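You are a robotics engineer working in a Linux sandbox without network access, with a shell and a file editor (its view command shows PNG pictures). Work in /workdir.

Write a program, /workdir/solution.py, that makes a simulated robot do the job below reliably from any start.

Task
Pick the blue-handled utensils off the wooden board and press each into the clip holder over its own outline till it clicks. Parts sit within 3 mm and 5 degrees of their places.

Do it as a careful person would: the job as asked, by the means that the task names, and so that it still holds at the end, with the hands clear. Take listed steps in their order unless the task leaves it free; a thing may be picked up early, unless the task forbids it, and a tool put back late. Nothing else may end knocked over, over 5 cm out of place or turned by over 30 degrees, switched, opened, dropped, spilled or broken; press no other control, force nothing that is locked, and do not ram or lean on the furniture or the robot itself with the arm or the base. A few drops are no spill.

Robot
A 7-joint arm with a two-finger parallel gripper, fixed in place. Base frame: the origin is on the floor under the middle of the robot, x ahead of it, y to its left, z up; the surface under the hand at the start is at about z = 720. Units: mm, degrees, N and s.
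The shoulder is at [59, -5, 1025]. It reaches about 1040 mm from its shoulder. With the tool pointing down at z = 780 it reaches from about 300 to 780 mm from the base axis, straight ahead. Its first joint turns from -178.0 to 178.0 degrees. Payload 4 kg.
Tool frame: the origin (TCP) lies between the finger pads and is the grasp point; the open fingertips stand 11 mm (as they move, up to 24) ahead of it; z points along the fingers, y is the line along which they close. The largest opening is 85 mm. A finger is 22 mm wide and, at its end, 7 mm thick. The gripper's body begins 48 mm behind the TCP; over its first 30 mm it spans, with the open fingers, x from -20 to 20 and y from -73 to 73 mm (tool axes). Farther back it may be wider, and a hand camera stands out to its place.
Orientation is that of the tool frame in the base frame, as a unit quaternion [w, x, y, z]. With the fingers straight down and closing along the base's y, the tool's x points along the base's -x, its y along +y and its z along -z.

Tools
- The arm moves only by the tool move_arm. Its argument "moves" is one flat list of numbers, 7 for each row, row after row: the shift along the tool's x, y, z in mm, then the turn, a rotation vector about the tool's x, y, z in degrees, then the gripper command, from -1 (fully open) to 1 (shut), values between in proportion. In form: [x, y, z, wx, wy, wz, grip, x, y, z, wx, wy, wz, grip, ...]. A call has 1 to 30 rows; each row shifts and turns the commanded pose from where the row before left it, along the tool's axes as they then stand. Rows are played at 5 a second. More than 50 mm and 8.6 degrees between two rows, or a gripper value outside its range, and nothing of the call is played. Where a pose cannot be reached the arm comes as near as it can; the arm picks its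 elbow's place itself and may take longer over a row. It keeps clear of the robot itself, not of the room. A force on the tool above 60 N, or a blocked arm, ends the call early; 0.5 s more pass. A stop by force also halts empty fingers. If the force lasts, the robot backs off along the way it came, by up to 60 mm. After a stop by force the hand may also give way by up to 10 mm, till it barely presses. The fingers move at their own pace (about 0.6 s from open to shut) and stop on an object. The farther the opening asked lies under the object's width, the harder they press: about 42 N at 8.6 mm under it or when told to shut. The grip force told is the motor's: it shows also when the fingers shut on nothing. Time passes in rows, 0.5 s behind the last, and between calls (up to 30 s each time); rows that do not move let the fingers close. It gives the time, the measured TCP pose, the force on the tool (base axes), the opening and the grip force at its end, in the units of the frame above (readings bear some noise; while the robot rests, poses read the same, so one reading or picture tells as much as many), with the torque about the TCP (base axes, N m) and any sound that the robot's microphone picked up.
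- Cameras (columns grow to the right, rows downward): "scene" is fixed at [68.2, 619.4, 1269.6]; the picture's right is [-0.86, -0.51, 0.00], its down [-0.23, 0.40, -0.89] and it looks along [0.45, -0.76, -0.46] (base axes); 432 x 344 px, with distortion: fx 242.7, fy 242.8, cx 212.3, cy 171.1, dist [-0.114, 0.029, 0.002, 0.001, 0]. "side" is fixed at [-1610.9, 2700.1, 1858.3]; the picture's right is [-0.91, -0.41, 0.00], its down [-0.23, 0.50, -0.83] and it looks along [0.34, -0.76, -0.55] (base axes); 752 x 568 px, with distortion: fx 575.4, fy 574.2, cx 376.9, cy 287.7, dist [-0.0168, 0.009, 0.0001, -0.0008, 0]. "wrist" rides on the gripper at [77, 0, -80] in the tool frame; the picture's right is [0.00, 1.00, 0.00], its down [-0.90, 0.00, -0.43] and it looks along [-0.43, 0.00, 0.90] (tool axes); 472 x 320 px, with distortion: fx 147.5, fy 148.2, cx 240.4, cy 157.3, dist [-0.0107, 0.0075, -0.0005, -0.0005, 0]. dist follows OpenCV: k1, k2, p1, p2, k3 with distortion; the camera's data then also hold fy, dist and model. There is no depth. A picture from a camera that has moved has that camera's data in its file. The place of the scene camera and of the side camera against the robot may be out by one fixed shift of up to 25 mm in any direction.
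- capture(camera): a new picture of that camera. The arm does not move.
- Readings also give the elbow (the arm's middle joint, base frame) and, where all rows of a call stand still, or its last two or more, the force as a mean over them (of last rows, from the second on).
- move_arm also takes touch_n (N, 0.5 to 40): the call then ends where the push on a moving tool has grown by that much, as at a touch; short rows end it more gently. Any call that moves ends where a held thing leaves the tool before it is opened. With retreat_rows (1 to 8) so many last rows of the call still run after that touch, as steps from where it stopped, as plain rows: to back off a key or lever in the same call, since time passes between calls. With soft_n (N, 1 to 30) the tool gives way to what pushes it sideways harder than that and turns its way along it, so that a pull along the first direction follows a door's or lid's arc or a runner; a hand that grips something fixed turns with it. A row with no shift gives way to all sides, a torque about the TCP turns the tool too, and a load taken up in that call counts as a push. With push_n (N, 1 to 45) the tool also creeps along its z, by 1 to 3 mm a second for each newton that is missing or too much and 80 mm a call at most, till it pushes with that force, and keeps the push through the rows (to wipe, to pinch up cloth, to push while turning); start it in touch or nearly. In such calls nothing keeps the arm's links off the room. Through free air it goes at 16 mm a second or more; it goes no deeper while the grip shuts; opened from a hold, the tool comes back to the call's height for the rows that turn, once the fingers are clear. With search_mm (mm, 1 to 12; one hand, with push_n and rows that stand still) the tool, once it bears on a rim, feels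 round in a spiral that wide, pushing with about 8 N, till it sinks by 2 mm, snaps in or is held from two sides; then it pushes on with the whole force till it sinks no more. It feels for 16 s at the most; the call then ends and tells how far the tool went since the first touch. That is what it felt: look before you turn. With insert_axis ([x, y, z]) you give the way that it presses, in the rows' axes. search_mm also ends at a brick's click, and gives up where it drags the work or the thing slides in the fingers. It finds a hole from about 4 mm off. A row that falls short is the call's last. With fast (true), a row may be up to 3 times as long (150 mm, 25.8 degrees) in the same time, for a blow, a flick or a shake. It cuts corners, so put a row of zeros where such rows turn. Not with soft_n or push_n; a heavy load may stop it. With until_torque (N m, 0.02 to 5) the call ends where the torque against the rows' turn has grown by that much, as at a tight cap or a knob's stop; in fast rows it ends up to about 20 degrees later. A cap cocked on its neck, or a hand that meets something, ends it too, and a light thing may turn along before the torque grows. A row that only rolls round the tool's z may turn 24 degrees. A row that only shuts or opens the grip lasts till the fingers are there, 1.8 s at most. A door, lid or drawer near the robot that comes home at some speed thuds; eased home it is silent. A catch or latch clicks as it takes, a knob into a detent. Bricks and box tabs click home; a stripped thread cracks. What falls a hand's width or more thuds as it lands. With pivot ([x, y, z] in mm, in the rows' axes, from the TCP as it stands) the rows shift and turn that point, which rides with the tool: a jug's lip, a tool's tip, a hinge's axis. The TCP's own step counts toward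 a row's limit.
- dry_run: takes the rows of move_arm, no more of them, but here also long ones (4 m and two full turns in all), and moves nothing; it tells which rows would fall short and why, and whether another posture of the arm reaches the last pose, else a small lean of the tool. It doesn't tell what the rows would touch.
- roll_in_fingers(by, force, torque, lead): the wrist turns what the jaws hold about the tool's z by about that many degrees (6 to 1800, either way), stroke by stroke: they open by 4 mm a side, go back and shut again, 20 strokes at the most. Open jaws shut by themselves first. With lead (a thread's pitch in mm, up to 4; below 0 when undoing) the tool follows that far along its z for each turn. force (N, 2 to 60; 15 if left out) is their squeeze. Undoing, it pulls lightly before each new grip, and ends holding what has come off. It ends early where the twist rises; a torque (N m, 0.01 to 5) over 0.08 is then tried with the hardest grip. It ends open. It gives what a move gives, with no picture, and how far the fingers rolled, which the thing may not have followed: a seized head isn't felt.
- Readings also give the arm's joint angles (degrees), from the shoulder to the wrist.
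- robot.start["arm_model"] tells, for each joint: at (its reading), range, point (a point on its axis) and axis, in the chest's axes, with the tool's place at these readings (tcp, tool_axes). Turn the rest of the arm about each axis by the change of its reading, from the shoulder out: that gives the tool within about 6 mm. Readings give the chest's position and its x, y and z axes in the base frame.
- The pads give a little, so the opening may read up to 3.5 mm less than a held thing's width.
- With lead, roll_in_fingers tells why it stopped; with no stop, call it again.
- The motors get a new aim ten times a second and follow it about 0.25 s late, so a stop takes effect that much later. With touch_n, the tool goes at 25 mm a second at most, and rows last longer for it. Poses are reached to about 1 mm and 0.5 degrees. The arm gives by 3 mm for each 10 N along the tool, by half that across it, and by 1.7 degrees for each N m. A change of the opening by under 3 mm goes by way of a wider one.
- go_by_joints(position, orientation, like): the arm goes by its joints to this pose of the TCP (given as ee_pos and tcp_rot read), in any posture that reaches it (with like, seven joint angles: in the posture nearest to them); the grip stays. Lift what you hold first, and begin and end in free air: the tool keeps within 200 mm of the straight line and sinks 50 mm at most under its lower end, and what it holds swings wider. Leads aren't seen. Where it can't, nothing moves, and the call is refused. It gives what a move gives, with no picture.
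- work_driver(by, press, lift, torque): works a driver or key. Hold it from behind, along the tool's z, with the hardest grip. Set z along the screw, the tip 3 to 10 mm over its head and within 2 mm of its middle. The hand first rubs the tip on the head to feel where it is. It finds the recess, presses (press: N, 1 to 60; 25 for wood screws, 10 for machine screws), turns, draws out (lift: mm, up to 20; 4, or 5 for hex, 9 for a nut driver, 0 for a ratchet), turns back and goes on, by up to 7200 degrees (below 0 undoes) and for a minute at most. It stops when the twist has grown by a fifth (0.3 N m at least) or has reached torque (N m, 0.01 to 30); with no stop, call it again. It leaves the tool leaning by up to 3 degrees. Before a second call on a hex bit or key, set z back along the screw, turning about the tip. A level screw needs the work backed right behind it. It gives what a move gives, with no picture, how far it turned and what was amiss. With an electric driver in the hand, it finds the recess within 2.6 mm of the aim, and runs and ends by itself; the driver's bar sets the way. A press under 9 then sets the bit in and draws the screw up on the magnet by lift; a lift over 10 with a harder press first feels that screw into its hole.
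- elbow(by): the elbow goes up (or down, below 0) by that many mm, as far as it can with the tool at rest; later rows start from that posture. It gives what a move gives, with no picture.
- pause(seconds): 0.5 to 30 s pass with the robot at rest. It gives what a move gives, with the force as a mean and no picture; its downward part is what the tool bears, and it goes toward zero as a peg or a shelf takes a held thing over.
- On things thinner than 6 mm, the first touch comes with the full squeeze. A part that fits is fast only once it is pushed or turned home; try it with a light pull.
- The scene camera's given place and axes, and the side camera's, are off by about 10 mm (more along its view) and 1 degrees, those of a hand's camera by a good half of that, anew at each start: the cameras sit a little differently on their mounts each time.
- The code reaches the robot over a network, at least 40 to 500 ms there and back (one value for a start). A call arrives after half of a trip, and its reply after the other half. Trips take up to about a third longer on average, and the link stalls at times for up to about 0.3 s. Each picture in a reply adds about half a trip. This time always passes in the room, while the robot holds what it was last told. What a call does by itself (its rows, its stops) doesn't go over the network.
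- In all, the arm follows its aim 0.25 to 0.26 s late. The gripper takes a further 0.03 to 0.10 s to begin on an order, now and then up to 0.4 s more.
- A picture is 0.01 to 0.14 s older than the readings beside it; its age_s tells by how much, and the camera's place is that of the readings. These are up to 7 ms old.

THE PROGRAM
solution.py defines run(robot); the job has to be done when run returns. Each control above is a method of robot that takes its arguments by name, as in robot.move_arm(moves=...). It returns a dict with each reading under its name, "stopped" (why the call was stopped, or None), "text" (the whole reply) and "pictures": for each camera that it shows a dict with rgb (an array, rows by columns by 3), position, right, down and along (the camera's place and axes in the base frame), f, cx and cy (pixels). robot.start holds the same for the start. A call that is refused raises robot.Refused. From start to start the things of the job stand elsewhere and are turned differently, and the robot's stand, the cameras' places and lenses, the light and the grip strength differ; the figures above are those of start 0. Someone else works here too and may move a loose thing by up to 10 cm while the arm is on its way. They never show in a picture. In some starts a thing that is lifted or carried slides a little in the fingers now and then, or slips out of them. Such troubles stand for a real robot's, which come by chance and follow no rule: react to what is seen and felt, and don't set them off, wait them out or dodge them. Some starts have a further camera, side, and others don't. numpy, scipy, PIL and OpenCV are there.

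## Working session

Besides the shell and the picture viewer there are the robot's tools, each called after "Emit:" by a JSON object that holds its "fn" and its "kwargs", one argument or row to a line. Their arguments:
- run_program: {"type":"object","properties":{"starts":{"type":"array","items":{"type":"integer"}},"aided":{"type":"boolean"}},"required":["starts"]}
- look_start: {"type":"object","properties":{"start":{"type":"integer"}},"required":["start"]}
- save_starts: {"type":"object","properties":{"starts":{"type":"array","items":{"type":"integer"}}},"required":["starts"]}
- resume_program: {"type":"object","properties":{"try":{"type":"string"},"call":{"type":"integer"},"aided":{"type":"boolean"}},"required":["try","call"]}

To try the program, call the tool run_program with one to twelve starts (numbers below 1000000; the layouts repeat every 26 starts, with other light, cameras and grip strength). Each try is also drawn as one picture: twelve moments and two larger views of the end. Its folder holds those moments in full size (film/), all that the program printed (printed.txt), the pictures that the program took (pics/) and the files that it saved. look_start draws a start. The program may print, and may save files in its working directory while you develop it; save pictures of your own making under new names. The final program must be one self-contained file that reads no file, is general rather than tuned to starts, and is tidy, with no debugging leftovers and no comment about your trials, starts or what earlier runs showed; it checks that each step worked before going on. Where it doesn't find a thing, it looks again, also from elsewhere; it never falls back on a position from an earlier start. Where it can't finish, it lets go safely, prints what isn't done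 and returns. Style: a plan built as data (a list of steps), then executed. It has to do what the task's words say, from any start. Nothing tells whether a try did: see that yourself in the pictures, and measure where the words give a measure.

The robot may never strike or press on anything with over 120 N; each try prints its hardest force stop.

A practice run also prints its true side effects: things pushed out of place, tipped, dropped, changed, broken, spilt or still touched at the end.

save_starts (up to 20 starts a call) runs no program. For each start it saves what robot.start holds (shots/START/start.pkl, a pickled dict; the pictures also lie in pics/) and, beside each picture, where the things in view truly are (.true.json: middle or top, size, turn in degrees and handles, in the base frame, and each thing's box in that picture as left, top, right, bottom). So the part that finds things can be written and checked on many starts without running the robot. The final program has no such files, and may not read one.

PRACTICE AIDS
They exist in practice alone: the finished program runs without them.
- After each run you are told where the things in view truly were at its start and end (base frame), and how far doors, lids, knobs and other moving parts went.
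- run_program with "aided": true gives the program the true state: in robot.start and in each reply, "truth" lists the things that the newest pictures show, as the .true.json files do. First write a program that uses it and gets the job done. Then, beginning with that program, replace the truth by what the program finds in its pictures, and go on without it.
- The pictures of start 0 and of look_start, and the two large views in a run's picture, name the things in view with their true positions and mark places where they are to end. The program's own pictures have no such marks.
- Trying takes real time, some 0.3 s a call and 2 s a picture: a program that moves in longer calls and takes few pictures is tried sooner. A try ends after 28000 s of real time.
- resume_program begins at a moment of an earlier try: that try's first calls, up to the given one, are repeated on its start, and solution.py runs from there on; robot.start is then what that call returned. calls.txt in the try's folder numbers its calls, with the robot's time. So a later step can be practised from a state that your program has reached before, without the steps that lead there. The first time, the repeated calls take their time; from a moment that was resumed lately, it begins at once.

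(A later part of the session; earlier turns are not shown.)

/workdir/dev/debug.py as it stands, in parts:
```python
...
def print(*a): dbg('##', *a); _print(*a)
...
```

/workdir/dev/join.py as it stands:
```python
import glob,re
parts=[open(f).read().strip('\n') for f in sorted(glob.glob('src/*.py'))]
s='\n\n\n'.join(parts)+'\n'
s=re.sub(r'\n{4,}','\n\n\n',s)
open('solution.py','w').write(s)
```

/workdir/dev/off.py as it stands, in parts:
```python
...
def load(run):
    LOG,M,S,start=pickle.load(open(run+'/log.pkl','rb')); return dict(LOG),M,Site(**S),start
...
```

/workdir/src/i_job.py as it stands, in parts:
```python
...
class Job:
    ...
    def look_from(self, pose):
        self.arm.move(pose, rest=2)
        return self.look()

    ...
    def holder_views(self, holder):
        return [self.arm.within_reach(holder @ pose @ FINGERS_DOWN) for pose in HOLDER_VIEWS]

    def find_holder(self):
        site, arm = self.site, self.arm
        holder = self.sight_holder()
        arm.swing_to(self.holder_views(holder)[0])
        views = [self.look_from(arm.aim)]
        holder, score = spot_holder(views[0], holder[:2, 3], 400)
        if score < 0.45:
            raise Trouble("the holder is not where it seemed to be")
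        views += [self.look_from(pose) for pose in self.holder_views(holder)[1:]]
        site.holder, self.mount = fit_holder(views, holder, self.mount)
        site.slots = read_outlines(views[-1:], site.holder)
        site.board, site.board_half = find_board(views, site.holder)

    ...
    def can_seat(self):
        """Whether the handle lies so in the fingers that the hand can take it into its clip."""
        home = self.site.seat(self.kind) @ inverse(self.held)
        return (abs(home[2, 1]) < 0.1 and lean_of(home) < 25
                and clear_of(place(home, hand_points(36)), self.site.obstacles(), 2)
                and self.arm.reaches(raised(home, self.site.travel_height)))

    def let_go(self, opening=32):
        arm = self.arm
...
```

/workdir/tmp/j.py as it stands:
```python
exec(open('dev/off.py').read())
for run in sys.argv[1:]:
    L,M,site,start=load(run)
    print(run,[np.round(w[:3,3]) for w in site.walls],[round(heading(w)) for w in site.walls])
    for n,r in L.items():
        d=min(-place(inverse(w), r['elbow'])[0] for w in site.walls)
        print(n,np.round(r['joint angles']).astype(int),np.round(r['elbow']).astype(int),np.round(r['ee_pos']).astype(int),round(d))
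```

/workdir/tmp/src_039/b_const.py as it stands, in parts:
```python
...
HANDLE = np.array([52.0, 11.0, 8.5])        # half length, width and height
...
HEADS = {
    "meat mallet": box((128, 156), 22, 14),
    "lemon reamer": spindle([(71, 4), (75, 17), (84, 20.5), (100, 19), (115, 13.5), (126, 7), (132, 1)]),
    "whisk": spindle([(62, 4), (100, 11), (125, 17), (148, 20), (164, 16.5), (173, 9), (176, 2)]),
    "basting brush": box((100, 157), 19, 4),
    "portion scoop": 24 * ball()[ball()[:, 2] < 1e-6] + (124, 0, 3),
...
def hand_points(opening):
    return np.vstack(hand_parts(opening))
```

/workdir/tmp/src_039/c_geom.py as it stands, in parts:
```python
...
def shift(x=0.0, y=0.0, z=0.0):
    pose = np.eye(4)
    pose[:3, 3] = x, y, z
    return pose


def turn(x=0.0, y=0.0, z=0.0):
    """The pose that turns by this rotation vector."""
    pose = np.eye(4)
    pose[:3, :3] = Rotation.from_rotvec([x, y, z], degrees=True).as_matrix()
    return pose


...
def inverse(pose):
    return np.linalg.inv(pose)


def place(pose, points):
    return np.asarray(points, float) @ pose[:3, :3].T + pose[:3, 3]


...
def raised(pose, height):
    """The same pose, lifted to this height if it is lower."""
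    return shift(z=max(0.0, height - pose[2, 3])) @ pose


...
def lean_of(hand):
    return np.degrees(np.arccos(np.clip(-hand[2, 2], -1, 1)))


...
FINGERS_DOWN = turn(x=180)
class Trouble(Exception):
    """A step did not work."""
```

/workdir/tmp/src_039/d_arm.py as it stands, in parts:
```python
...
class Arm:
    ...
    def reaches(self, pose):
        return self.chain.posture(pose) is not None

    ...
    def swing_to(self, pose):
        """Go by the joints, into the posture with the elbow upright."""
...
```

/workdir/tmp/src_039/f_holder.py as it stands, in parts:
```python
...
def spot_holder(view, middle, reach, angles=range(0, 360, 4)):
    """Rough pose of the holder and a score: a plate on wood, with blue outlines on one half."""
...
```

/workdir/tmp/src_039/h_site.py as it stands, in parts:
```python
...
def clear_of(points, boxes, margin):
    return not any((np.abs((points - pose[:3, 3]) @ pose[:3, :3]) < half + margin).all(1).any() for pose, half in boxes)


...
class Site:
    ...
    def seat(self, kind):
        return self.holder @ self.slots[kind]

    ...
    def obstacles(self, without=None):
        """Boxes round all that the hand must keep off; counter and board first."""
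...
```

Emit:
{"fn": "run_program", "kwargs": {
  "starts": [105,107,109,110,111,113,114,115,116,118,126,127]
}}

```text
start 105: the program ran to its end; ended at 319 s after 180 calls; force stops 0; side effects: none; picture: runs/039_start105/film.png
truly, at the start (base frame, mm): blue-handled portion scoop middle [525.0, 8.0, 735.0], turned 78.0 degrees; blue-handled basting brush middle [620.0, 254.0, 740.0], turned 88.0 degrees; blue-handled whisk middle [631.0, 102.0, 747.0], turned 93.0 degrees; blue-handled lemon reamer middle [609.0, -488.0, 749.0], turned -87.0 degrees; blue-handled meat mallet middle [625.0, -413.0, 744.0], turned 92.0 degrees; small end plug middle [533.0, 359.0, 735.0], turned 0.0 degrees; rinse nozzle middle [533.0, 411.0, 735.0], turned 0.0 degrees; rinse nozzle middle [579.0, 359.0, 735.0], turned 0.0 degrees; small end plug middle [579.0, 411.0, 735.0], turned 0.0 degrees; rinse nozzle block middle [579.0, 385.0, 726.0], turned -90.0 degrees; rinse nozzle middle [625.0, 359.0, 735.0], turned 0.0 degrees; rinse nozzle middle [625.0, 411.0, 735.0], turned 0.0 degrees
truly, at the end (base frame, mm): blue-handled portion scoop middle [612.0, -85.0, 758.0], turned -90.0 degrees; blue-handled basting brush middle [617.0, -145.0, 764.0], turned -90.0 degrees; blue-handled whisk middle [627.0, -205.0, 764.0], turned -90.0 degrees; blue-handled lemon reamer middle [605.0, -265.0, 764.0], turned -90.0 degrees; blue-handled meat mallet middle [617.0, -325.0, 764.0], turned -90.0 degrees; utensil clip holder middle [625.0, -205.0, 750.0], turned -90.0 degrees; long wooden board middle [660.0, -115.0, 726.0], turned -90.0 degrees; dessert fork middle [802.0, -160.0, 742.0], turned 93.0 degrees; soup spoon middle [795.0, -410.0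, 738.0], turned 84.0 degrees; red-handled portion scoop middle [795.0, 160.0, 741.0], turned 4.0 degrees
All five utensils sit in their clips.

start 107: the program ran to its end; ended at 400 s after 230 calls; force stops 0; side effects: none; picture: runs/039_start107/film.png
truly, at the start (base frame, mm): blue-handled portion scoop middle [615.0, 378.0, 741.0], turned -87.0 degrees; blue-handled basting brush middle [620.0, 454.0, 740.0], turned 88.0 degrees; blue-handled whisk middle [520.0, 263.0, 742.0], turned 92.0 degrees; blue-handled lemon reamer middle [609.0, -288.0, 749.0], turned -87.0 degrees; blue-handled meat mallet middle [541.0, -211.0, 740.0], turned 81.0 degrees; small end plug middle [533.0, 559.0, 735.0], turned 0.0 degrees; rinse nozzle block middle [579.0, 585.0, 726.0], turned -90.0 degrees; small end plug middle [579.0, 611.0, 735.0], turned 0.0 degrees; rinse nozzle middle [625.0, 559.0, 735.0], turned 0.0 degrees
truly, at the end (base frame, mm): blue-handled portion scoop middle [612.0, 115.0, 758.0], turned -90.0 degrees; blue-handled basting brush middle [617.0, 55.0, 764.0], turned -90.0 degrees; blue-handled whisk middle [626.0, -5.0, 764.0], turned -90.0 degrees; blue-handled lemon reamer middle [605.0, -65.0, 764.0], turned -90.0 degrees; blue-handled meat mallet middle [617.0, -125.0, 764.0], turned -90.0 degrees; utensil clip holder middle [625.0, -5.0, 750.0], turned -90.0 degrees; long wooden board middle [660.0, 85.0, 726.0], turned -90.0 degrees; dessert fork middle [802.0, 40.0, 742.0], turned 93.0 degrees; soup spoon middle [795.0, -210.0, 738.0], turned 84.0 degrees; red-handled portion scoop middle [795.0, 360.0, 741.0], turned 4.0 degrees
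seat the portion scoop: the arm stopped on its way (stopped in row 7: the held thing left the tool; the commanded pose is now the measured one)
All five utensils sit in their clips.

start 109: the program ran to its end; ended at 392 s after 231 calls; force stops 0; side effects: none; picture: runs/039_start109/film.png
truly, at the start (base frame, mm): blue-handled portion scoop middle [565.0, 178.0, 741.0], turned -87.0 degrees; blue-handled basting brush middle [570.0, 254.0, 740.0], turned 88.0 degrees; blue-handled whisk middle [470.0, 29.0, 742.0], turned 97.0 degrees; blue-handled lemon reamer middle [559.0, -488.0, 749.0], turned -87.0 degrees; blue-handled meat mallet middle [575.0, -413.0, 744.0], turned 92.0 degrees; utensil clip holder middle [575.0, -205.0, 750.0], turned -90.0 degrees; long wooden board middle [610.0, -115.0, 726.0], turned -90.0 degrees
truly, at the end (base frame, mm): blue-handled portion scoop middle [562.0, -85.0, 758.0], turned -89.0 degrees; blue-handled basting brush middle [567.0, -145.0, 764.0], turned -90.0 degrees; blue-handled whisk middle [577.0, -205.0, 764.0], turned -90.0 degrees; blue-handled lemon reamer middle [555.0, -265.0, 764.0], turned -90.0 degrees; blue-handled meat mallet middle [567.0, -325.0, 764.0], turned -90.0 degrees; utensil clip holder middle [575.0, -205.0, 750.0], turned -90.0 degrees; long wooden board middle [610.0, -115.0, 726.0], turned -90.0 degrees; dessert fork middle [752.0, -160.0, 742.0], turned 93.0 degrees; soup spoon middle [745.0, -410.0, 738.0], turned 84.0 degrees; red-handled portion scoop middle [745.0, 160.0, 741.0], turned 4.0 degrees
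seat the basting brush: the arm stopped on its way (stopped in row 30: the held thing left the tool; the commanded pose is now the measured one)
All five utensils sit in their clips.

start 110: the program ran to its end; ended at 366 s after 181 calls; force stops 0; side effects: none; picture: runs/039_start110/film.png
truly, at the start (base frame, mm): blue-handled portion scoop middle [665.0, 278.0, 741.0], turned -87.0 degrees; blue-handled basting brush middle [670.0, 354.0, 740.0], turned 88.0 degrees; blue-handled whisk middle [460.0, 132.0, 741.0], turned 99.0 degrees; blue-handled lemon reamer middle [659.0, -388.0, 749.0], turned -87.0 degrees; blue-handled meat mallet middle [675.0, -313.0, 744.0], turned 92.0 degrees; utensil clip holder middle [675.0, -105.0, 750.0], turned -90.0 degrees; long wooden board middle [710.0, -15.0, 726.0], turned -90.0 degrees
truly, at the end (base frame, mm): blue-handled portion scoop middle [662.0, 15.0, 758.0], turned -90.0 degrees; blue-handled basting brush middle [667.0, -45.0, 764.0], turned -90.0 degrees; blue-handled whisk middle [677.0, -106.0, 764.0], turned -90.0 degrees; blue-handled lemon reamer middle [655.0, -165.0, 764.0], turned -90.0 degrees; blue-handled meat mallet middle [667.0, -225.0, 764.0], turned -90.0 degrees; utensil clip holder middle [675.0, -105.0, 750.0], turned -90.0 degrees; long wooden board middle [710.0, -15.0, 726.0], turned -90.0 degrees; dessert fork middle [852.0, -60.0, 742.0], turned 93.0 degrees; soup spoon middle [845.0, -310.0, 738.0], turned 84.0 degrees; red-handled portion scoop middle [845.0, 260.0, 741.0], turned 4.0 degrees
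All five utensils sit in their clips.

start 111: the program ran to its end; ended at 510 s after 291 calls; force stops 0; side effects: none; picture: runs/039_start111/film.png
truly, at the start (base frame, mm): blue-handled portion scoop middle [615.0, 228.0, 741.0], turned -87.0 degrees; blue-handled basting brush middle [644.0, 295.0, 740.0], turned -88.0 degrees; blue-handled whisk middle [356.0, -16.0, 735.0], turned 81.0 degrees; blue-handled lemon reamer middle [609.0, -438.0, 749.0], turned -87.0 degrees; blue-handled meat mallet middle [625.0, -363.0, 744.0], turned 92.0 degrees; utensil clip holder middle [625.0, -155.0, 750.0], turned -90.0 degrees
truly, at the end (base frame, mm): blue-handled portion scoop middle [612.0, -35.0, 758.0], turned -90.0 degrees; blue-handled basting brush middle [617.0, -95.0, 764.0], turned -90.0 degrees; blue-handled whisk middle [627.0, -155.0, 764.0], turned -90.0 degrees; blue-handled lemon reamer middle [605.0, -215.0, 764.0], turned -90.0 degrees; blue-handled meat mallet middle [617.0, -275.0, 764.0], turned -90.0 degrees; utensil clip holder middle [625.0, -155.0, 750.0], turned -90.0 degrees; long wooden board middle [660.0, -65.0, 726.0], turned -90.0 degrees; dessert fork middle [802.0, -110.0, 742.0], turned 93.0 degrees; soup spoon middle [795.0, -360.0, 738.0], turned 84.0 degrees; red-handled portion scoop middle [795.0, 210.0, 741.0], turned 4.0 degrees
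seat the whisk: the arm stopped on its way (stopped in row 27: the held thing left the tool; the commanded pose is now the measured one)
seat the basting brush: it has been moved
All five utensils sit in their clips.

start 113: the program ran to its end; ended at 318 s after 187 calls; force stops 0; side effects: none; picture: runs/039_start113/film.png
truly, at the start (base frame, mm): blue-handled portion scoop middle [565.0, 278.0, 741.0], turned -87.0 degrees; blue-handled basting brush middle [495.0, 378.0, 740.0], turned 81.0 degrees; blue-handled whisk middle [581.0, 202.0, 747.0], turned 93.0 degrees; blue-handled lemon reamer middle [559.0, -388.0, 749.0], turned -87.0 degrees; blue-handled meat mallet middle [575.0, -313.0, 744.0], turned 92.0 degrees; utensil clip holder middle [575.0, -105.0, 750.0], turned -90.0 degrees; soup spoon middle [745.0, -310.0, 738.0], turned 84.0 degrees
truly, at the end (base frame, mm): blue-handled portion scoop middle [562.0, 15.0, 758.0], turned -90.0 degrees; blue-handled basting brush middle [567.0, -45.0, 764.0], turned -90.0 degrees; blue-handled whisk middle [577.0, -105.0, 764.0], turned -90.0 degrees; blue-handled lemon reamer middle [555.0, -165.0, 764.0], turned -90.0 degrees; blue-handled meat mallet middle [567.0, -225.0, 764.0], turned -90.0 degrees; utensil clip holder middle [575.0, -105.0, 750.0], turned -90.0 degrees; long wooden board middle [610.0, -15.0, 726.0], turned -90.0 degrees; dessert fork middle [752.0, -60.0, 742.0], turned 93.0 degrees; soup spoon middle [745.0, -310.0, 738.0], turned 84.0 degrees; red-handled portion scoop middle [745.0, 260.0, 741.0], turned 4.0 degrees
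All five utensils sit in their clips.

start 114: the program ran to its end; ended at 416 s after 234 calls; force stops 0; side effects: none; picture: runs/039_start114/film.png
truly, at the start (base frame, mm): blue-handled portion scoop middle [665.0, 378.0, 741.0], turned -87.0 degrees; blue-handled basting brush middle [670.0, 454.0, 740.0], turned 88.0 degrees; blue-handled whisk middle [532.0, 220.0, 741.0], turned 103.0 degrees; blue-handled lemon reamer middle [659.0, -288.0, 749.0], turned -87.0 degrees; blue-handled meat mallet middle [675.0, -213.0, 744.0], turned 92.0 degrees; utensil clip holder middle [675.0, -5.0, 750.0], turned -90.0 degrees; long wooden board middle [710.0, 85.0, 726.0], turned -90.0 degrees
truly, at the end (base frame, mm): blue-handled portion scoop middle [662.0, 115.0, 758.0], turned -90.0 degrees; blue-handled basting brush middle [667.0, 55.0, 764.0], turned -90.0 degrees; blue-handled whisk middle [677.0, -4.0, 764.0], turned -89.0 degrees; blue-handled lemon reamer middle [655.0, -65.0, 764.0], turned -90.0 degrees; blue-handled meat mallet middle [667.0, -125.0, 764.0], turned -90.0 degrees; utensil clip holder middle [675.0, -5.0, 750.0], turned -90.0 degrees; long wooden board middle [710.0, 85.0, 726.0], turned -90.0 degrees; dessert fork middle [852.0, 40.0, 742.0], turned 93.0 degrees; soup spoon middle [845.0, -210.0, 738.0], turned 84.0 degrees; red-handled portion scoop middle [845.0, 360.0, 741.0], turned 4.0 degrees
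seat the portion scoop: the arm stopped on its way (stopped in row 11: the held thing left the tool; the commanded pose is now the measured one)
All five utensils sit in their clips.

start 115: the program ran to its end; ended at 372 s after 200 calls; force stops 0; side effects: none; picture: runs/039_start115/film.png
truly, at the start (base frame, mm): blue-handled portion scoop middle [615.0, 328.0, 741.0], turned -87.0 degrees; blue-handled basting brush middle [620.0, 404.0, 740.0], turned 88.0 degrees; blue-handled whisk middle [438.0, 175.0, 741.0], turned 102.0 degrees; blue-handled lemon reamer middle [609.0, -338.0, 749.0], turned -87.0 degrees; blue-handled meat mallet middle [625.0, -263.0, 744.0], turned 92.0 degrees; utensil clip holder middle [625.0, -55.0, 750.0], turned -90.0 degrees; long wooden board middle [660.0, 35.0, 726.0], turned -90.0 degrees
truly, at the end (base frame, mm): blue-handled portion scoop middle [612.0, 65.0, 758.0], turned -90.0 degrees; blue-handled basting brush middle [617.0, 5.0, 764.0], turned -90.0 degrees; blue-handled whisk middle [627.0, -55.0, 764.0], turned -90.0 degrees; blue-handled lemon reamer middle [605.0, -115.0, 764.0], turned -90.0 degrees; blue-handled meat mallet middle [617.0, -175.0, 764.0], turned -90.0 degrees; utensil clip holder middle [625.0, -55.0, 750.0], turned -90.0 degrees; long wooden board middle [660.0, 35.0, 726.0], turned -90.0 degrees; dessert fork middle [802.0, -10.0, 742.0], turned 93.0 degrees; soup spoon middle [795.0, -260.0, 738.0], turned 84.0 degrees; red-handled portion scoop middle [795.0, 310.0, 741.0], turned 4.0 degrees
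All five utensils sit in their clips.

start 116: the program ran to its end; ended at 556 s after 296 calls; force stops 0; side effects: none; picture: runs/039_start116/film.png
truly, at the start (base frame, mm): blue-handled portion scoop middle [615.0, 328.0, 741.0], turned -87.0 degrees; blue-handled basting brush middle [620.0, 404.0, 740.0], turned 88.0 degrees; blue-handled whisk middle [438.0, 201.0, 741.0], turned 60.0 degrees; blue-handled lemon reamer middle [609.0, -338.0, 749.0], turned -87.0 degrees; blue-handled meat mallet middle [625.0, -263.0, 744.0], turned 92.0 degrees; utensil clip holder middle [625.0, -55.0, 750.0], turned -90.0 degrees
truly, at the end (base frame, mm): blue-handled portion scoop middle [612.0, 65.0, 758.0], turned -90.0 degrees; blue-handled basting brush middle [617.0, 5.0, 764.0], turned -90.0 degrees; blue-handled whisk middle [626.0, -55.0, 764.0], turned -90.0 degrees; blue-handled lemon reamer middle [605.0, -115.0, 764.0], turned -90.0 degrees; blue-handled meat mallet middle [617.0, -175.0, 764.0], turned -90.0 degrees; utensil clip holder middle [625.0, -55.0, 750.0], turned -90.0 degrees; long wooden board middle [660.0, 35.0, 726.0], turned -90.0 degrees; dessert fork middle [802.0, -10.0, 742.0], turned 93.0 degrees; soup spoon middle [795.0, -260.0, 738.0], turned 84.0 degrees; red-handled portion scoop middle [795.0, 310.0, 741.0], turned 4.0 degrees
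find the holder: the arm stopped on its way (out of reach)
seat the whisk: the arm stopped on its way (stopped in row 22: the held thing left the tool; the commanded pose is now the measured one)
seat the basting brush: the arm stopped on its way (stopped in row 8: the held thing left the tool; the commanded pose is now the measured one)
All five utensils sit in their clips.

start 118: the program ran to its end; ended at 321 s after 180 calls; force stops 0; side effects: none; picture: runs/039_start118/film.png
truly, at the start (base frame, mm): blue-handled portion scoop middle [665.0, 328.0, 741.0], turned -87.0 degrees; blue-handled basting brush middle [580.0, 401.0, 740.0], turned -93.0 degrees; blue-handled whisk middle [681.0, 252.0, 747.0], turned 93.0 degrees; blue-handled lemon reamer middle [659.0, -338.0, 749.0], turned -87.0 degrees; blue-handled meat mallet middle [675.0, -263.0, 744.0], turned 92.0 degrees
truly, at the end (base frame, mm): blue-handled portion scoop middle [662.0, 65.0, 758.0], turned -90.0 degrees; blue-handled basting brush middle [667.0, 5.0, 764.0], turned -90.0 degrees; blue-handled whisk middle [676.0, -55.0, 764.0], turned -90.0 degrees; blue-handled lemon reamer middle [655.0, -115.0, 764.0], turned -90.0 degrees; blue-handled meat mallet middle [667.0, -175.0, 764.0], turned -90.0 degrees; utensil clip holder middle [675.0, -55.0, 750.0], turned -90.0 degrees; long wooden board middle [710.0, 35.0, 726.0], turned -90.0 degrees; dessert fork middle [852.0, -10.0, 742.0], turned 93.0 degrees; soup spoon middle [845.0, -260.0, 738.0], turned 84.0 degrees; red-handled portion scoop middle [845.0, 310.0, 741.0], turned 4.0 degrees
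All five utensils sit in their clips.

start 126: the program ran to its end; ended at 407 s after 241 calls; force stops 0; side effects: none; picture: runs/039_start126/film.png
truly, at the start (base frame, mm): blue-handled portion scoop middle [615.0, 328.0, 741.0], turned -87.0 degrees; blue-handled basting brush middle [620.0, 404.0, 740.0], turned 88.0 degrees; blue-handled whisk middle [631.0, 252.0, 747.0], turned 93.0 degrees; blue-handled lemon reamer middle [609.0, -338.0, 749.0], turned -87.0 degrees; blue-handled meat mallet middle [625.0, -263.0, 744.0], turned 92.0 degrees; long wooden board middle [660.0, 35.0, 726.0], turned -90.0 degrees; utensil clip holder middle [625.0, -55.0, 750.0], turned -90.0 degrees; small end plug middle [533.0, 509.0, 735.0], turned 0.0 degrees; rinse nozzle middle [579.0, 509.0, 735.0], turned 0.0 degrees
truly, at the end (base frame, mm): blue-handled portion scoop middle [612.0, 65.0, 758.0], turned -90.0 degrees; blue-handled basting brush middle [617.0, 5.0, 764.0], turned -90.0 degrees; blue-handled whisk middle [626.0, -55.0, 764.0], turned -90.0 degrees; blue-handled lemon reamer middle [605.0, -115.0, 764.0], turned -90.0 degrees; blue-handled meat mallet middle [617.0, -175.0, 764.0], turned -90.0 degrees; utensil clip holder middle [625.0, -55.0, 750.0], turned -90.0 degrees; long wooden board middle [660.0, 35.0, 726.0], turned -90.0 degrees; dessert fork middle [802.0, -10.0, 742.0], turned 93.0 degrees; soup spoon middle [795.0, -260.0, 738.0], turned 84.0 degrees; red-handled portion scoop middle [795.0, 310.0, 741.0], turned 4.0 degrees
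seat the basting brush: the handle does not show between the fingers
All five utensils sit in their clips.

start 127: the program ran to its end; ended at 398 s after 225 calls; force stops 0; side effects: none; picture: runs/039_start127/film.png
truly, at the start (base frame, mm): blue-handled portion scoop middle [665.0, 278.0, 741.0], turned -87.0 degrees; blue-handled basting brush middle [670.0, 354.0, 740.0], turned 88.0 degrees; blue-handled whisk middle [681.0, 202.0, 747.0], turned 93.0 degrees; blue-handled lemon reamer middle [659.0, -388.0, 749.0], turned -87.0 degrees; blue-handled meat mallet middle [675.0, -313.0, 744.0], turned 92.0 degrees; utensil clip holder middle [675.0, -105.0, 750.0], turned -90.0 degrees; long wooden board middle [710.0, -15.0, 726.0], turned -90.0 degrees
truly, at the end (base frame, mm): blue-handled portion scoop middle [662.0, 15.0, 758.0], turned -90.0 degrees; blue-handled basting brush middle [667.0, -45.0, 764.0], turned -90.0 degrees; blue-handled whisk middle [677.0, -105.0, 764.0], turned -90.0 degrees; blue-handled lemon reamer middle [655.0, -165.0, 764.0], turned -90.0 degrees; blue-handled meat mallet middle [667.0, -225.0, 764.0], turned -90.0 degrees; utensil clip holder middle [675.0, -105.0, 750.0], turned -90.0 degrees; long wooden board middle [710.0, -15.0, 726.0], turned -90.0 degrees; dessert fork middle [852.0, -60.0, 742.0], turned 93.0 degrees; soup spoon middle [845.0, -310.0, 738.0], turned 84.0 degrees; red-handled portion scoop middle [845.0, 260.0, 741.0], turned 4.0 degrees
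seat the portion scoop: the arm stopped on its way (stopped in row 11: the held thing left the tool; the commanded pose is now the measured one)
All five utensils sit in their clips.
```

```bash
cd /workdir && for r in runs/039_*/; do echo $r $(tail -1 $r/dbg.txt); done; head -8 runs/039_start116/dbg.txt | cut -c1-200; head -22 runs/039_start116/calls.txt | tr '\n' ';'; echo; python3 tmp/j.py runs/039_start116 | head -14; grep -B3 -A3 "does not show" runs/039_start126/dbg.txt | cut -c1-175
```

```text
runs/039_start105/ calls 180 time 319.4 cpu 56 max J3 42.4 elbow-wall 310
runs/039_start107/ calls 230 time 400.4 cpu 83 max J3 56.3 elbow-wall 231
runs/039_start109/ calls 231 time 391.8 cpu 81 max J3 49.0 elbow-wall 316
runs/039_start110/ calls 181 time 365.4 cpu 52 max J3 45.6 elbow-wall 264
runs/039_start111/ calls 291 time 510.2 cpu 113 max J3 50.6 elbow-wall 305
runs/039_start113/ calls 187 time 317.9 cpu 55 max J3 46.2 elbow-wall 264
runs/039_start114/ calls 234 time 416.3 cpu 83 max J3 47.0 elbow-wall 226
runs/039_start115/ calls 200 time 371.6 cpu 55 max J3 48.9 elbow-wall 226
runs/039_start116/ calls 296 time 556.0 cpu 121 max J3 122.2 elbow-wall 247
runs/039_start118/ calls 180 time 321.1 cpu 52 max J3 45.7 elbow-wall 245
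runs/039_start126/ calls 241 time 407.0 cpu 81 max J3 51.2 elbow-wall 254
runs/039_start127/ calls 225 time 397.6 cpu 80 max J3 48.9 elbow-wall 270
   [5] stop: None  [604.2 -54.8 958.4] F [ 0.9 -0.6 -0.7] M [0.0, 0.02, -0.04] w 85.3 REACH
## find the holder: the arm stopped on its way (out of reach)
[19] holder [625.  -54.9 739.2] 0.2 mount [-3.1 -0.3 12.2  0.3  0.3  0.9] board (38,79,-7 h-0 p0 r0) [171.8 397.5] 9s
[36] survey {'mallet': '(51,-206,4 h-178 p1 r-0)', 'reamer': '(-56,-284,7 h2 p5 r0)', 'whisk': '(-132,226,2 h150 p1 r0)', 'brush': '(47,459,0 h178 p-1 r-0)', 'scoop': '(-56,381,4 h3 p4 r-0)'} walls ['
[41] inspect whisk True (-134,227,2 h150 p-1 r-0) 4s
   grasp [-0.   0.  16.5 -0.   0.   0. ] 36 0s
[50] held [  0.2   0.  -15.9   0.    1.1   0. ] share 0.95 w 22.0 
   [51] stop: stopped in row 22: the held thing left the tool; the command  [556.4 -27.6 838.5] F [-0.9  0.1 -0.5] M [0.05, -0.05, -0.01] w 0.0 
1 0.2 s capture;2 8.4 s go_by_joints;3 9.6 s move_arm;4 9.8 s capture;5 14.9 s move_arm;6 15.1 s capture;7 29.5 s go_by_joints;8 30.8 s move_arm;9 30.9 s capture;10 35.8 s move_arm;11 36.0 s capture;12 38.8 s move_arm;13 38.9 s capture;14 41.5 s move_arm;15 41.6 s capture;16 44.4 s move_arm;17 44.5 s capture;18 47.3 s move_arm;19 47.5 s capture;20 52.6 s move_arm;21 53.5 s move_arm;22 53.6 s capture;
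runs/039_start116 [array([ 661., -438.,  720.])] [-90]
1 [ -44   29    4   81   -2   70 -132] [ 203 -146 1389] [ 406 -362  972] 291
4 [  -3   36    3   60   -2   84 -174] [ 311  -17 1366] [ 622  -40 1020] 421
6 [  29   79  122   76  -83  117 -175] [ 430  188 1098] [604 -55 958] 625
9 [-5 39  0 56  0 86  5] [ 320  -26 1354] [ 634  -48 1020] 411
11 [-4 45 -8 76 19 69 50] [ 355  -26 1324] [585 -68 870] 412
13 [ 23  46  15  82  19  61 -22] [ 338  110 1319] [594  -7 860] 548
15 [-29  48 -13  75 -15  67  27] [ 330 -157 1306] [594 -88 860] 280
17 [ -6  45   8  75 -18  72 -41] [ 355  -36 1320] [584 -28 870] 402
19 [-6 45 -1 76  1 59  4] [ 354  -35 1325] [624 -48 855] 403
22 [ 33  38  -2  76   1  65 -35] [ 280  138 1354] [512 312 914] 576
24 [ 14  29  -1  94   0  57 -15] [ 258   44 1395] [512 122 913] 482
26 [-9 28  1 96 -1 56 10] [ 252  -35 1397] [512 -71 912] 403
28 [-29  36   2  82  -2  63  32] [ 271 -126 1367] [ 512 -263  913] 312
[77] held [-31.6   0.  -16.4   0.   -2.4  -0. ] share 0.5 w 21.8 
[80] held [-33.2   0.  -15.9  -0.   -1.3  -0. ] share 0.48 w 21.8 
   [84] stop: stopped in row 6: the force on the tool changed by as much a  [597.2   6.7 792.4] F [-0.8  0.   0.6] M [-0.02, 0.02, 0.0] w 21.8 
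## seat the basting brush: the handle does not show between the fingers
   [88] stop: stopped in row 10: the force on the tool changed by as much   [638.8 168.  759. ] F [ 0.2 -0.6  0.3] M [0.0, 0.11, 0.03] w 21.8 
[91] set down (12,223,67 h0 p2 r-180) 0s
[104] holder again [624.2 -54.5 739.2] 0.1 mount [  4.1  -1.7 -12.7  -0.3   0.2  -0.1]
```

```bash
cd /workdir && python3 - <<'E'
p='src/i_job.py'; s=open(p).read()
s=s.replace('''        views = [self.look_from(arm.aim)]
        holder, score = spot_holder(views[0], holder[:2, 3], 400)
        if score < 0.45:
            raise Trouble("the holder is not where it seemed to be")
        views += [self.look_from(pose) for pose in self.holder_views(holder)[1:]]
''','''        holder, score = spot_holder(self.look_from(arm.aim), holder[:2, 3], 400)
        if score < 0.45:
            raise Trouble("the holder is not where it seemed to be")
        poses = self.holder_views(holder)
        arm.swing_to(poses[0])
        views = [self.look_from(pose) for pose in poses]
''')
s=s.replace('''        home = self.site.seat(self.kind) @ inverse(self.held)
        return (abs(home[2, 1]) < 0.1 and lean_of(home) < 25
                and clear_of(place(home, hand_points(36)), self.site.obstacles(), 2)
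                and self.arm.reaches(raised(home, self.site.travel_height)))
''','''        home = self.site.seat(self.kind) @ inverse(self.held)
        shut_and_open = np.vstack([hand_points(2 * HANDLE[1]), hand_points(36)])
        return (abs(home[2, 1]) < 0.1 and lean_of(home) < 25
                and clear_of(place(home, shut_and_open), self.site.obstacles(), 2)
                and self.arm.reaches(raised(home, self.site.travel_height)))
''')
open(p,'w').write(s)
E
cat > tmp/t11.py <<'E'
exec(open('dev/off.py').read())
class R: pass
L,M,site,start=load('runs/039_start126'); r=R(); r.start=start; job=Job(r); job.site=site; site.loose={}
for kind in ('whisk','meat mallet'):
  site.seated=set(HEADS)-{kind}; job.kind=kind
  for z in (-12,-17,-23):
    for pitch in (0,15):
      o=''
      for a in range(-36,37,4):
        job.held=FINGERS_DOWN@shift(-a,0,z)@turn(y=pitch); o+='Y' if job.can_seat() else '.'
      print(kind,z,pitch,o)
E
python3 tmp/t11.py; grep -h "held" runs/0[13][379]_start*/dbg.txt | awk -F'[][]' '{print $4}' | awk '{a=$1<0?-$1:$1; h[int(a/4)*4]++} END{for(k in h) print k,h[k]}' | sort -n | tr '\n' ';'
```

```text
whisk -12 0 ....YYYYYYYYYYY....
whisk -12 15 ....YYYYYYYYYYY....
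whisk -17 0 ....YYYYYYYYYYY....
whisk -17 15 ....YYYYYYYYYYY....
whisk -23 0 ....YYYYYYYYYYY....
whisk -23 15 ....YYYYYYYYYYYYYYY
meat mallet -12 0 ....YYYYYYYYYYY....
meat mallet -12 15 ....YYYYYYYYYYY....
meat mallet -17 0 ....YYYYYYYYYYY....
meat mallet -17 15 ....YYYYYYYYYYY....
meat mallet -23 0 ....YYYYYYYYYYY....
meat mallet -23 15 ....YYYYYYYYYYYYYYY
0 485;4 6;12 23;16 31;20 8;24 1;28 6;32 9;36 1;520 2;544 1;556 2;564 3;568 2;588 1;596 1;600 2;612 1;616 3;620 2;624 1;628 4;
```

```bash
cd /workdir; ls; ls src dev; cat dev/build.sh; wc -l src/*
```

```text
dev
pics
runs
shots
solution.py
src
start0
tmp
dev:
base.py
build.sh
c1.py
collect.py
d1.py
d2.py
d3.py
d4.py
d5.py
debug.py
e1.py
e10_body.py
e11.py
e2.py
e3.py
e4.py
e5.py
e6.py
e6_body.py
e7_body.py
e8_body.py
e9_body.py
geo.py
join.py
k1.py
kin.py
mk6.sh
mksite.py
mont.py
o1.py
o2.py
o3.py
off.py
showlog.py
site.txt
site54.txt
t1.py
t10.py
t11.py
t2.py
t3.py
t4.py
t5.py
t6.py
t7.py
t8.py
t9.py
v1.py
v2.py
v3.py
v4.py

src:
a_head.py
b_const.py
c_geom.py
d_arm.py
e_view.py
f_holder.py
g_utensil.py
h_site.py
i_job.py
cd /workdir; python3 dev/join.py
if [ "$1" != final ]; then cat dev/debug.py >> solution.py; if [ -n "$1" ]; then cat dev/$1.py >> solution.py; fi; fi
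python3 -c "import solution" && wc -l solution.py
   18 src/a_head.py
   77 src/b_const.py
   96 src/c_geom.py
  160 src/d_arm.py
  106 src/e_view.py
  159 src/f_holder.py
  113 src/g_utensil.py
  217 src/h_site.py
  421 src/i_job.py
 1367 total
```

```bash
cd /workdir; cat src/a_head* src/b_const* src/c_geom* src/d_arm*
```

```text
"""Pick up the blue-handled utensils and click each into the clip over its own outline.

Lengths are in mm, angles in degrees, forces in N. A pose is a 4 x 4 matrix.
Utensil frame: origin in the middle of the handle, x toward the head, z up.
Holder frame: origin in the middle of the plate's top face, x toward the outlines' heads, z up.
"""
from dataclasses import dataclass, field
from functools import cache
from itertools import cycle, product
from typing import Callable, NamedTuple

import cv2
import numpy as np
from scipy.ndimage import gaussian_filter, map_coordinates
from scipy.optimize import least_squares, linear_sum_assignment
from scipy.spatial.distance import cdist
from scipy.spatial.transform import Rotation


# ---------------------------------------------------------------- sizes of the things

FULL_OPENING = 85.0
HANDLE = np.array([52.0, 11.0, 8.5])        # half length, width and height
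HANDLE_ROUNDING = 5.0
BLUE_FRINGE = 0.45                          # px by which blue ends short of a handle's outline
GREY_RIM = 1.8                              # the lower rim of its ends shines grey
PLATE = np.array([130.0, 155.0])            # half sizes of the holder's plate
PLATE_THICKNESS = 7.0
BOARD_THICKNESS = 12.0
PLATE_HEIGHT = 740.0                        # first guess: counter, board and plate
SLOTS = [(-60.0, 60.5 * index, 24.5) for index in range(-2, 3)]     # seated handles, holder frame
FINGERTIP = 23.5                            # how far the nearly shut fingers reach beyond the TCP
TRAVEL_HEIGHT = 100.0                       # of the TCP over the plate
HOVER = 45.0                                # the last straight stretch to a handle
APPROACH = 24.0                             # and to a clip
MOST_LEAN = 75.0                            # of the hand from the vertical
ON_ITS_SIDE = -90.0                         # the roll's sign can't be seen; with a fixed one, righting never goes back


def box(xs, half_width, half_height):
    return np.array(list(product(xs, (-half_width, half_width), (-half_height, half_height))), float)


def spindle(profile):
    """Points of a round body along x, from pairs of x and radius."""
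    angles = np.radians(np.arange(0, 360, 22.5))
    return np.array([(x, r * np.cos(a), r * np.sin(a)) for x, r in profile for a in angles])


def ball():
    tilts = np.radians(np.arange(-90, 91, 22.5))
    return spindle(zip(np.sin(tilts), np.cos(tilts)))


HEADS = {
    "meat mallet": box((128, 156), 22, 14),
    "lemon reamer": spindle([(71, 4), (75, 17), (84, 20.5), (100, 19), (115, 13.5), (126, 7), (132, 1)]),
    "whisk": spindle([(62, 4), (100, 11), (125, 17), (148, 20), (164, 16.5), (173, 9), (176, 2)]),
    "basting brush": box((100, 157), 19, 4),
    "portion scoop": 24 * ball()[ball()[:, 2] < 1e-6] + (124, 0, 3),
}
NECKS = {kind: box((HANDLE[0], head[:, 0].min()), 3.5, 2) for kind, head in HEADS.items()}
HANDLE_POINTS = np.unique(np.round(np.vstack([signs * (HANDLE - HANDLE_ROUNDING * (1 - np.abs(ball())))
                                              for signs in product((-1, 1), repeat=3)]), 3), axis=0)
CLIP = [box((-57, -36), 16, 14.5) - (0, 0, 10), box((-36, 36), 4.5, 8) - (0, 0, 16.5),
        box((36, 57), 16, 14.5) - (0, 0, 10)]       # two pockets and a rail, in the seated utensil's frame


def bodies(kind):
    return HANDLE_POINTS, NECKS[kind], HEADS[kind]


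def length(kind):
    """From the middle of the handle to the head's tip."""
    return HEADS[kind][:, 0].max()


def hand_parts(opening):
    """The hand's convex parts, as points on their rims in the tool frame; pads and links come first."""
    gap, tip = opening / 2, np.interp(opening, (30, 60, 85), (24, 20, 11))
    knuckle = np.interp(opening, (34, 85), (66, 73))
    pad = [(gap, tip), (gap + 7, tip), (gap + 13, tip - 38), (gap, tip - 38)]
    link = [(gap, tip - 38), (gap + 13, tip - 38), (gap + 32, tip - 49), (knuckle, -70), (knuckle, -90), (5, -80)]
    profiles = [(xs, np.array(profile) * (side, 1)) for side in (-1, 1)
                for xs, profile in (((-11, 0, 11), pad), ((-20, 0, 20), link))]
    profiles.append(((-20, 0, 20), np.array(list(product((-40, 40), (-48, -90))))))
    profiles.append(((-65, -30, 0, 50, 100), np.array(list(product((-47, 47), (-75, -280))))))
    return [np.array([(x, y, z) for x in xs for y, z in np.r_[profile, rim(profile, profile, 5.0)[0]]])
            for xs, profile in profiles]



@cache
def hand_points(opening):
    return np.vstack(hand_parts(opening))

# ---------------------------------------------------------------- geometry

def shift(x=0.0, y=0.0, z=0.0):
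    pose = np.eye(4)
    pose[:3, 3] = x, y, z
    return pose


def turn(x=0.0, y=0.0, z=0.0):
    """The pose that turns by this rotation vector."""
    pose = np.eye(4)
    pose[:3, :3] = Rotation.from_rotvec([x, y, z], degrees=True).as_matrix()
    return pose


def nudge(six):
    return shift(*six[:3]) @ turn(*six[3:])


def inverse(pose):
    return np.linalg.inv(pose)


def place(pose, points):
    return np.asarray(points, float) @ pose[:3, :3].T + pose[:3, 3]


def difference(start, end):
    """Shift and rotation vector from one pose to another, along the first one's axes."""
    step = inverse(start) @ end
    return np.r_[step[:3, 3], Rotation.from_matrix(step[:3, :3]).as_rotvec(degrees=True)]


def moved_to(pose, point):
    pose = pose.copy()
    pose[:3, 3] = point
    return pose


def raised(pose, height):
    """The same pose, lifted to this height if it is lower."""
    return shift(z=max(0.0, height - pose[2, 3])) @ pose


def bearing(vector):
    return np.degrees(np.arctan2(vector[1], vector[0]))


def heading(pose):
    return bearing(pose[:3, 0])


def lean_of(hand):
    return np.degrees(np.arccos(np.clip(-hand[2, 2], -1, 1)))


def roll_of(pose):
    return np.degrees(np.arctan2(pose[2, 1], pose[2, 2]))


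def overturned(pose):
    return abs(roll_of(pose)) > 135


def on_its_side(pose):
    return 45 < abs(roll_of(pose)) <= 135


def unrolled(pose):
    return pose @ turn(x=-roll_of(pose))


def levelled(pose):
    return shift(*pose[:3, 3]) @ turn(z=heading(pose))


def wrap(angle):
    return (angle + 180) % 360 - 180


def unit(vectors):
    return vectors / (np.linalg.norm(vectors, axis=-1, keepdims=True) + 1e-9)


def grid(xs, ys, z=0.0):
    x, y = np.meshgrid(xs, ys, indexing="ij")
    return np.stack([x, y, np.full(x.shape, float(z))], -1)


FINGERS_DOWN = turn(x=180)


class Trouble(Exception):
    """A step did not work."""


# ---------------------------------------------------------------- the arm

class Chain:
    """The arm's kinematics, from the model that the robot gives."""

    def __init__(self, start):
        model = start["arm_model"]
        chest, axes = np.array(start["chest position"]), np.array(start["chest axes"])
        self.zero = np.array(model["at"])
        self.limits = np.array(model["range"])
        self.points = np.array(model["point"]) @ axes + chest
        self.axes = unit(np.array(model["axis"]) @ axes)
        self.tool = shift(*(np.array(model["tcp"]) @ axes + chest))
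        self.tool[:3, :3] = Rotation.from_matrix((np.array(model["tool_axes"]) @ axes).T).as_matrix()

    def forward(self, joints):
        """The tool's pose and its Jacobian."""
        turns = Rotation.from_rotvec(self.axes * (joints - self.zero)[:, None], degrees=True).as_matrix()
        pose, points, axes = np.eye(4), [], []
        for point, axis, rotation in zip(self.points, self.axes, turns):
            points.append(place(pose, point))
            axes.append(pose[:3, :3] @ axis)
            link = shift(*(point - rotation @ point))
            link[:3, :3] = rotation
            pose = pose @ link
        pose = pose @ self.tool
        return pose, np.vstack([np.cross(axes, pose[:3, 3] - points).T, 300 * np.transpose(axes)])

    def posture(self, pose):
        """Joint angles that reach the pose with the elbow upright and neither it nor the wrist straight, or None."""
        azimuth = bearing(pose[:3, 3])
        joints = np.array([azimuth, 45, 0, 80, 0, 55, wrap(heading(pose) - azimuth)])
        free = [0, 1, 3, 4, 5, 6]
        for _ in range(30):
            now, jacobian = self.forward(joints)
            error = np.r_[pose[:3, 3] - now[:3, 3],
                          300 * Rotation.from_matrix(pose[:3, :3] @ now[:3, :3].T).as_rotvec()]
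            if np.linalg.norm(error) < 0.5:
                inside = (joints > self.limits[:, 0] + 6) & (joints < self.limits[:, 1] - 6)
                return joints if inside[[0, 1, 3, 5]].all() and joints[3] > 25 and joints[5] > 15 else None
            jacobian = jacobian[:, free]
            step = np.linalg.solve(jacobian.T @ jacobian + 100 * np.eye(6), jacobian.T @ error)
            joints[free] += np.degrees(step * min(1, 0.5 / np.abs(step).max()))
        return None


class Arm:
    """Moves the tool to poses in the base frame and keeps track of the commanded pose."""

    def __init__(self, robot):
        self.robot = robot
        self.chain = Chain(robot.start)
        self.reply = robot.start
        self.aim = self.pose
        self.opening = FULL_OPENING
        self.heard = ""

    @property
    def pose(self):
        w, x, y, z = self.reply["tcp_rot"]
        pose = shift(*self.reply["ee_pos"])
        pose[:3, :3] = Rotation.from_quat([x, y, z, w]).as_matrix()
        return pose

    @property
    def joints(self):
        return np.array(self.reply["joint angles"])

    @property
    def width(self):
        return self.reply["gripper_width"]

    @property
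    def force(self):
        return np.array(self.reply.get("mean force", self.reply["contact_force"]))

    def reaches(self, pose):
        return self.chain.posture(pose) is not None

    def within_reach(self, pose):
        """The pose, shifted toward the robot or away from it as far as need be."""
        for distance in sorted(range(-400, 201, 10), key=abs):
            near = shift(*distance * unit(pose[:2, 3])) @ pose
            if self.reaches(near):
                return near
        raise Trouble("a pose is out of reach")

    def twisted(self):
        """Whether the elbow has strayed to a side or is folded up, or the wrist is bent backward."""
        return abs(self.joints[2]) > 20 or self.joints[3] > 138 or self.joints[5] < 10

    def note(self, reply):
        self.reply = reply
        self.heard += " " + str(reply.get("heard", ""))
        return not reply["stopped"] and "out of reach" not in reply["text"]

    def play(self, rows, **options):
        """Play rows of six numbers; False where they were cut short."""
        grip = 1 - 2 * self.opening / FULL_OPENING
        for first in range(0, len(rows), 30):
            moves = [float(value) for row in rows[first:first + 30] for value in (*row, grip)]
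            if not self.note(self.robot.move_arm(moves=moves, **options)):
                self.aim = self.pose
                return False
        return True

    def try_move(self, *poses, step=45.0, rest=1, **options):
        """Go through the poses in straight lines; False where the arm stopped on the way."""
        if any(lean_of(pose) > MOST_LEAN for pose in poses):
            raise Trouble("the hand would lean so far that the arm might meet the counter")
        rows = []
        for pose in poses:
            change = difference(self.aim, pose)
            count = int(max(np.linalg.norm(change[:3]) / step, np.linalg.norm(change[3:]) / 8)) + 1
            start = self.aim
            for index in range(1, count + 1):
                following = start @ nudge(change * index / count)
                rows.append(difference(self.aim, following))
                self.aim = following
        return self.play(rows + [np.zeros(6)] * rest, **options)

    def move(self, *poses, **options):
        if not self.try_move(*poses, **options):
            raise Trouble(f"the arm stopped on its way ({self.reply['stopped'] or 'out of reach'})")

    def settle_at(self, pose):
        """Go to a pose in free air and take out what the arm stays off it."""
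        self.move(pose, rest=2)
        for _ in range(2):
            if np.linalg.norm(difference(self.pose, pose)[:3]) > 0.7:
                self.aim = self.pose
                self.move(pose, rest=2)

    def grip(self, opening):
        self.opening = opening
        self.play([np.zeros(6)])

    def swing_to(self, pose):
        """Go by the joints, into the posture with the elbow upright."""
        joints = self.chain.posture(pose)
        if joints is None:
            raise Trouble("a pose is out of reach")
        x, y, z, w = Rotation.from_matrix(pose[:3, :3]).as_quat().tolist()
        self.note(self.robot.go_by_joints(position=pose[:3, 3].tolist(), orientation=[w, x, y, z],
                                          like=joints.tolist()))
        self.aim = self.pose

    def turn_needed(self, pose, middle):
        """The turn about the vertical to this pose, the way round that the last joint allows.

        Near that joint's limit the elbow swings out. Where both ways will do, it is sent toward the middle.
        """
        wound = self.joints[6] + wrap(heading(self.aim) - bearing(self.aim[:3, 3]) - self.joints[6])
        shortest = wrap(heading(pose) - heading(self.aim))
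        arrival = wound + shortest - wrap(bearing(pose[:3, 3]) - bearing(self.aim[:3, 3]))
        outward = arrival * wrap(bearing(middle) - bearing(pose[:3, 3])) > 0
        limit = 168 if outward and abs(shortest) > 25 else 192
        return shortest - 360 * np.sign(arrival) if abs(arrival) > limit else shortest
```

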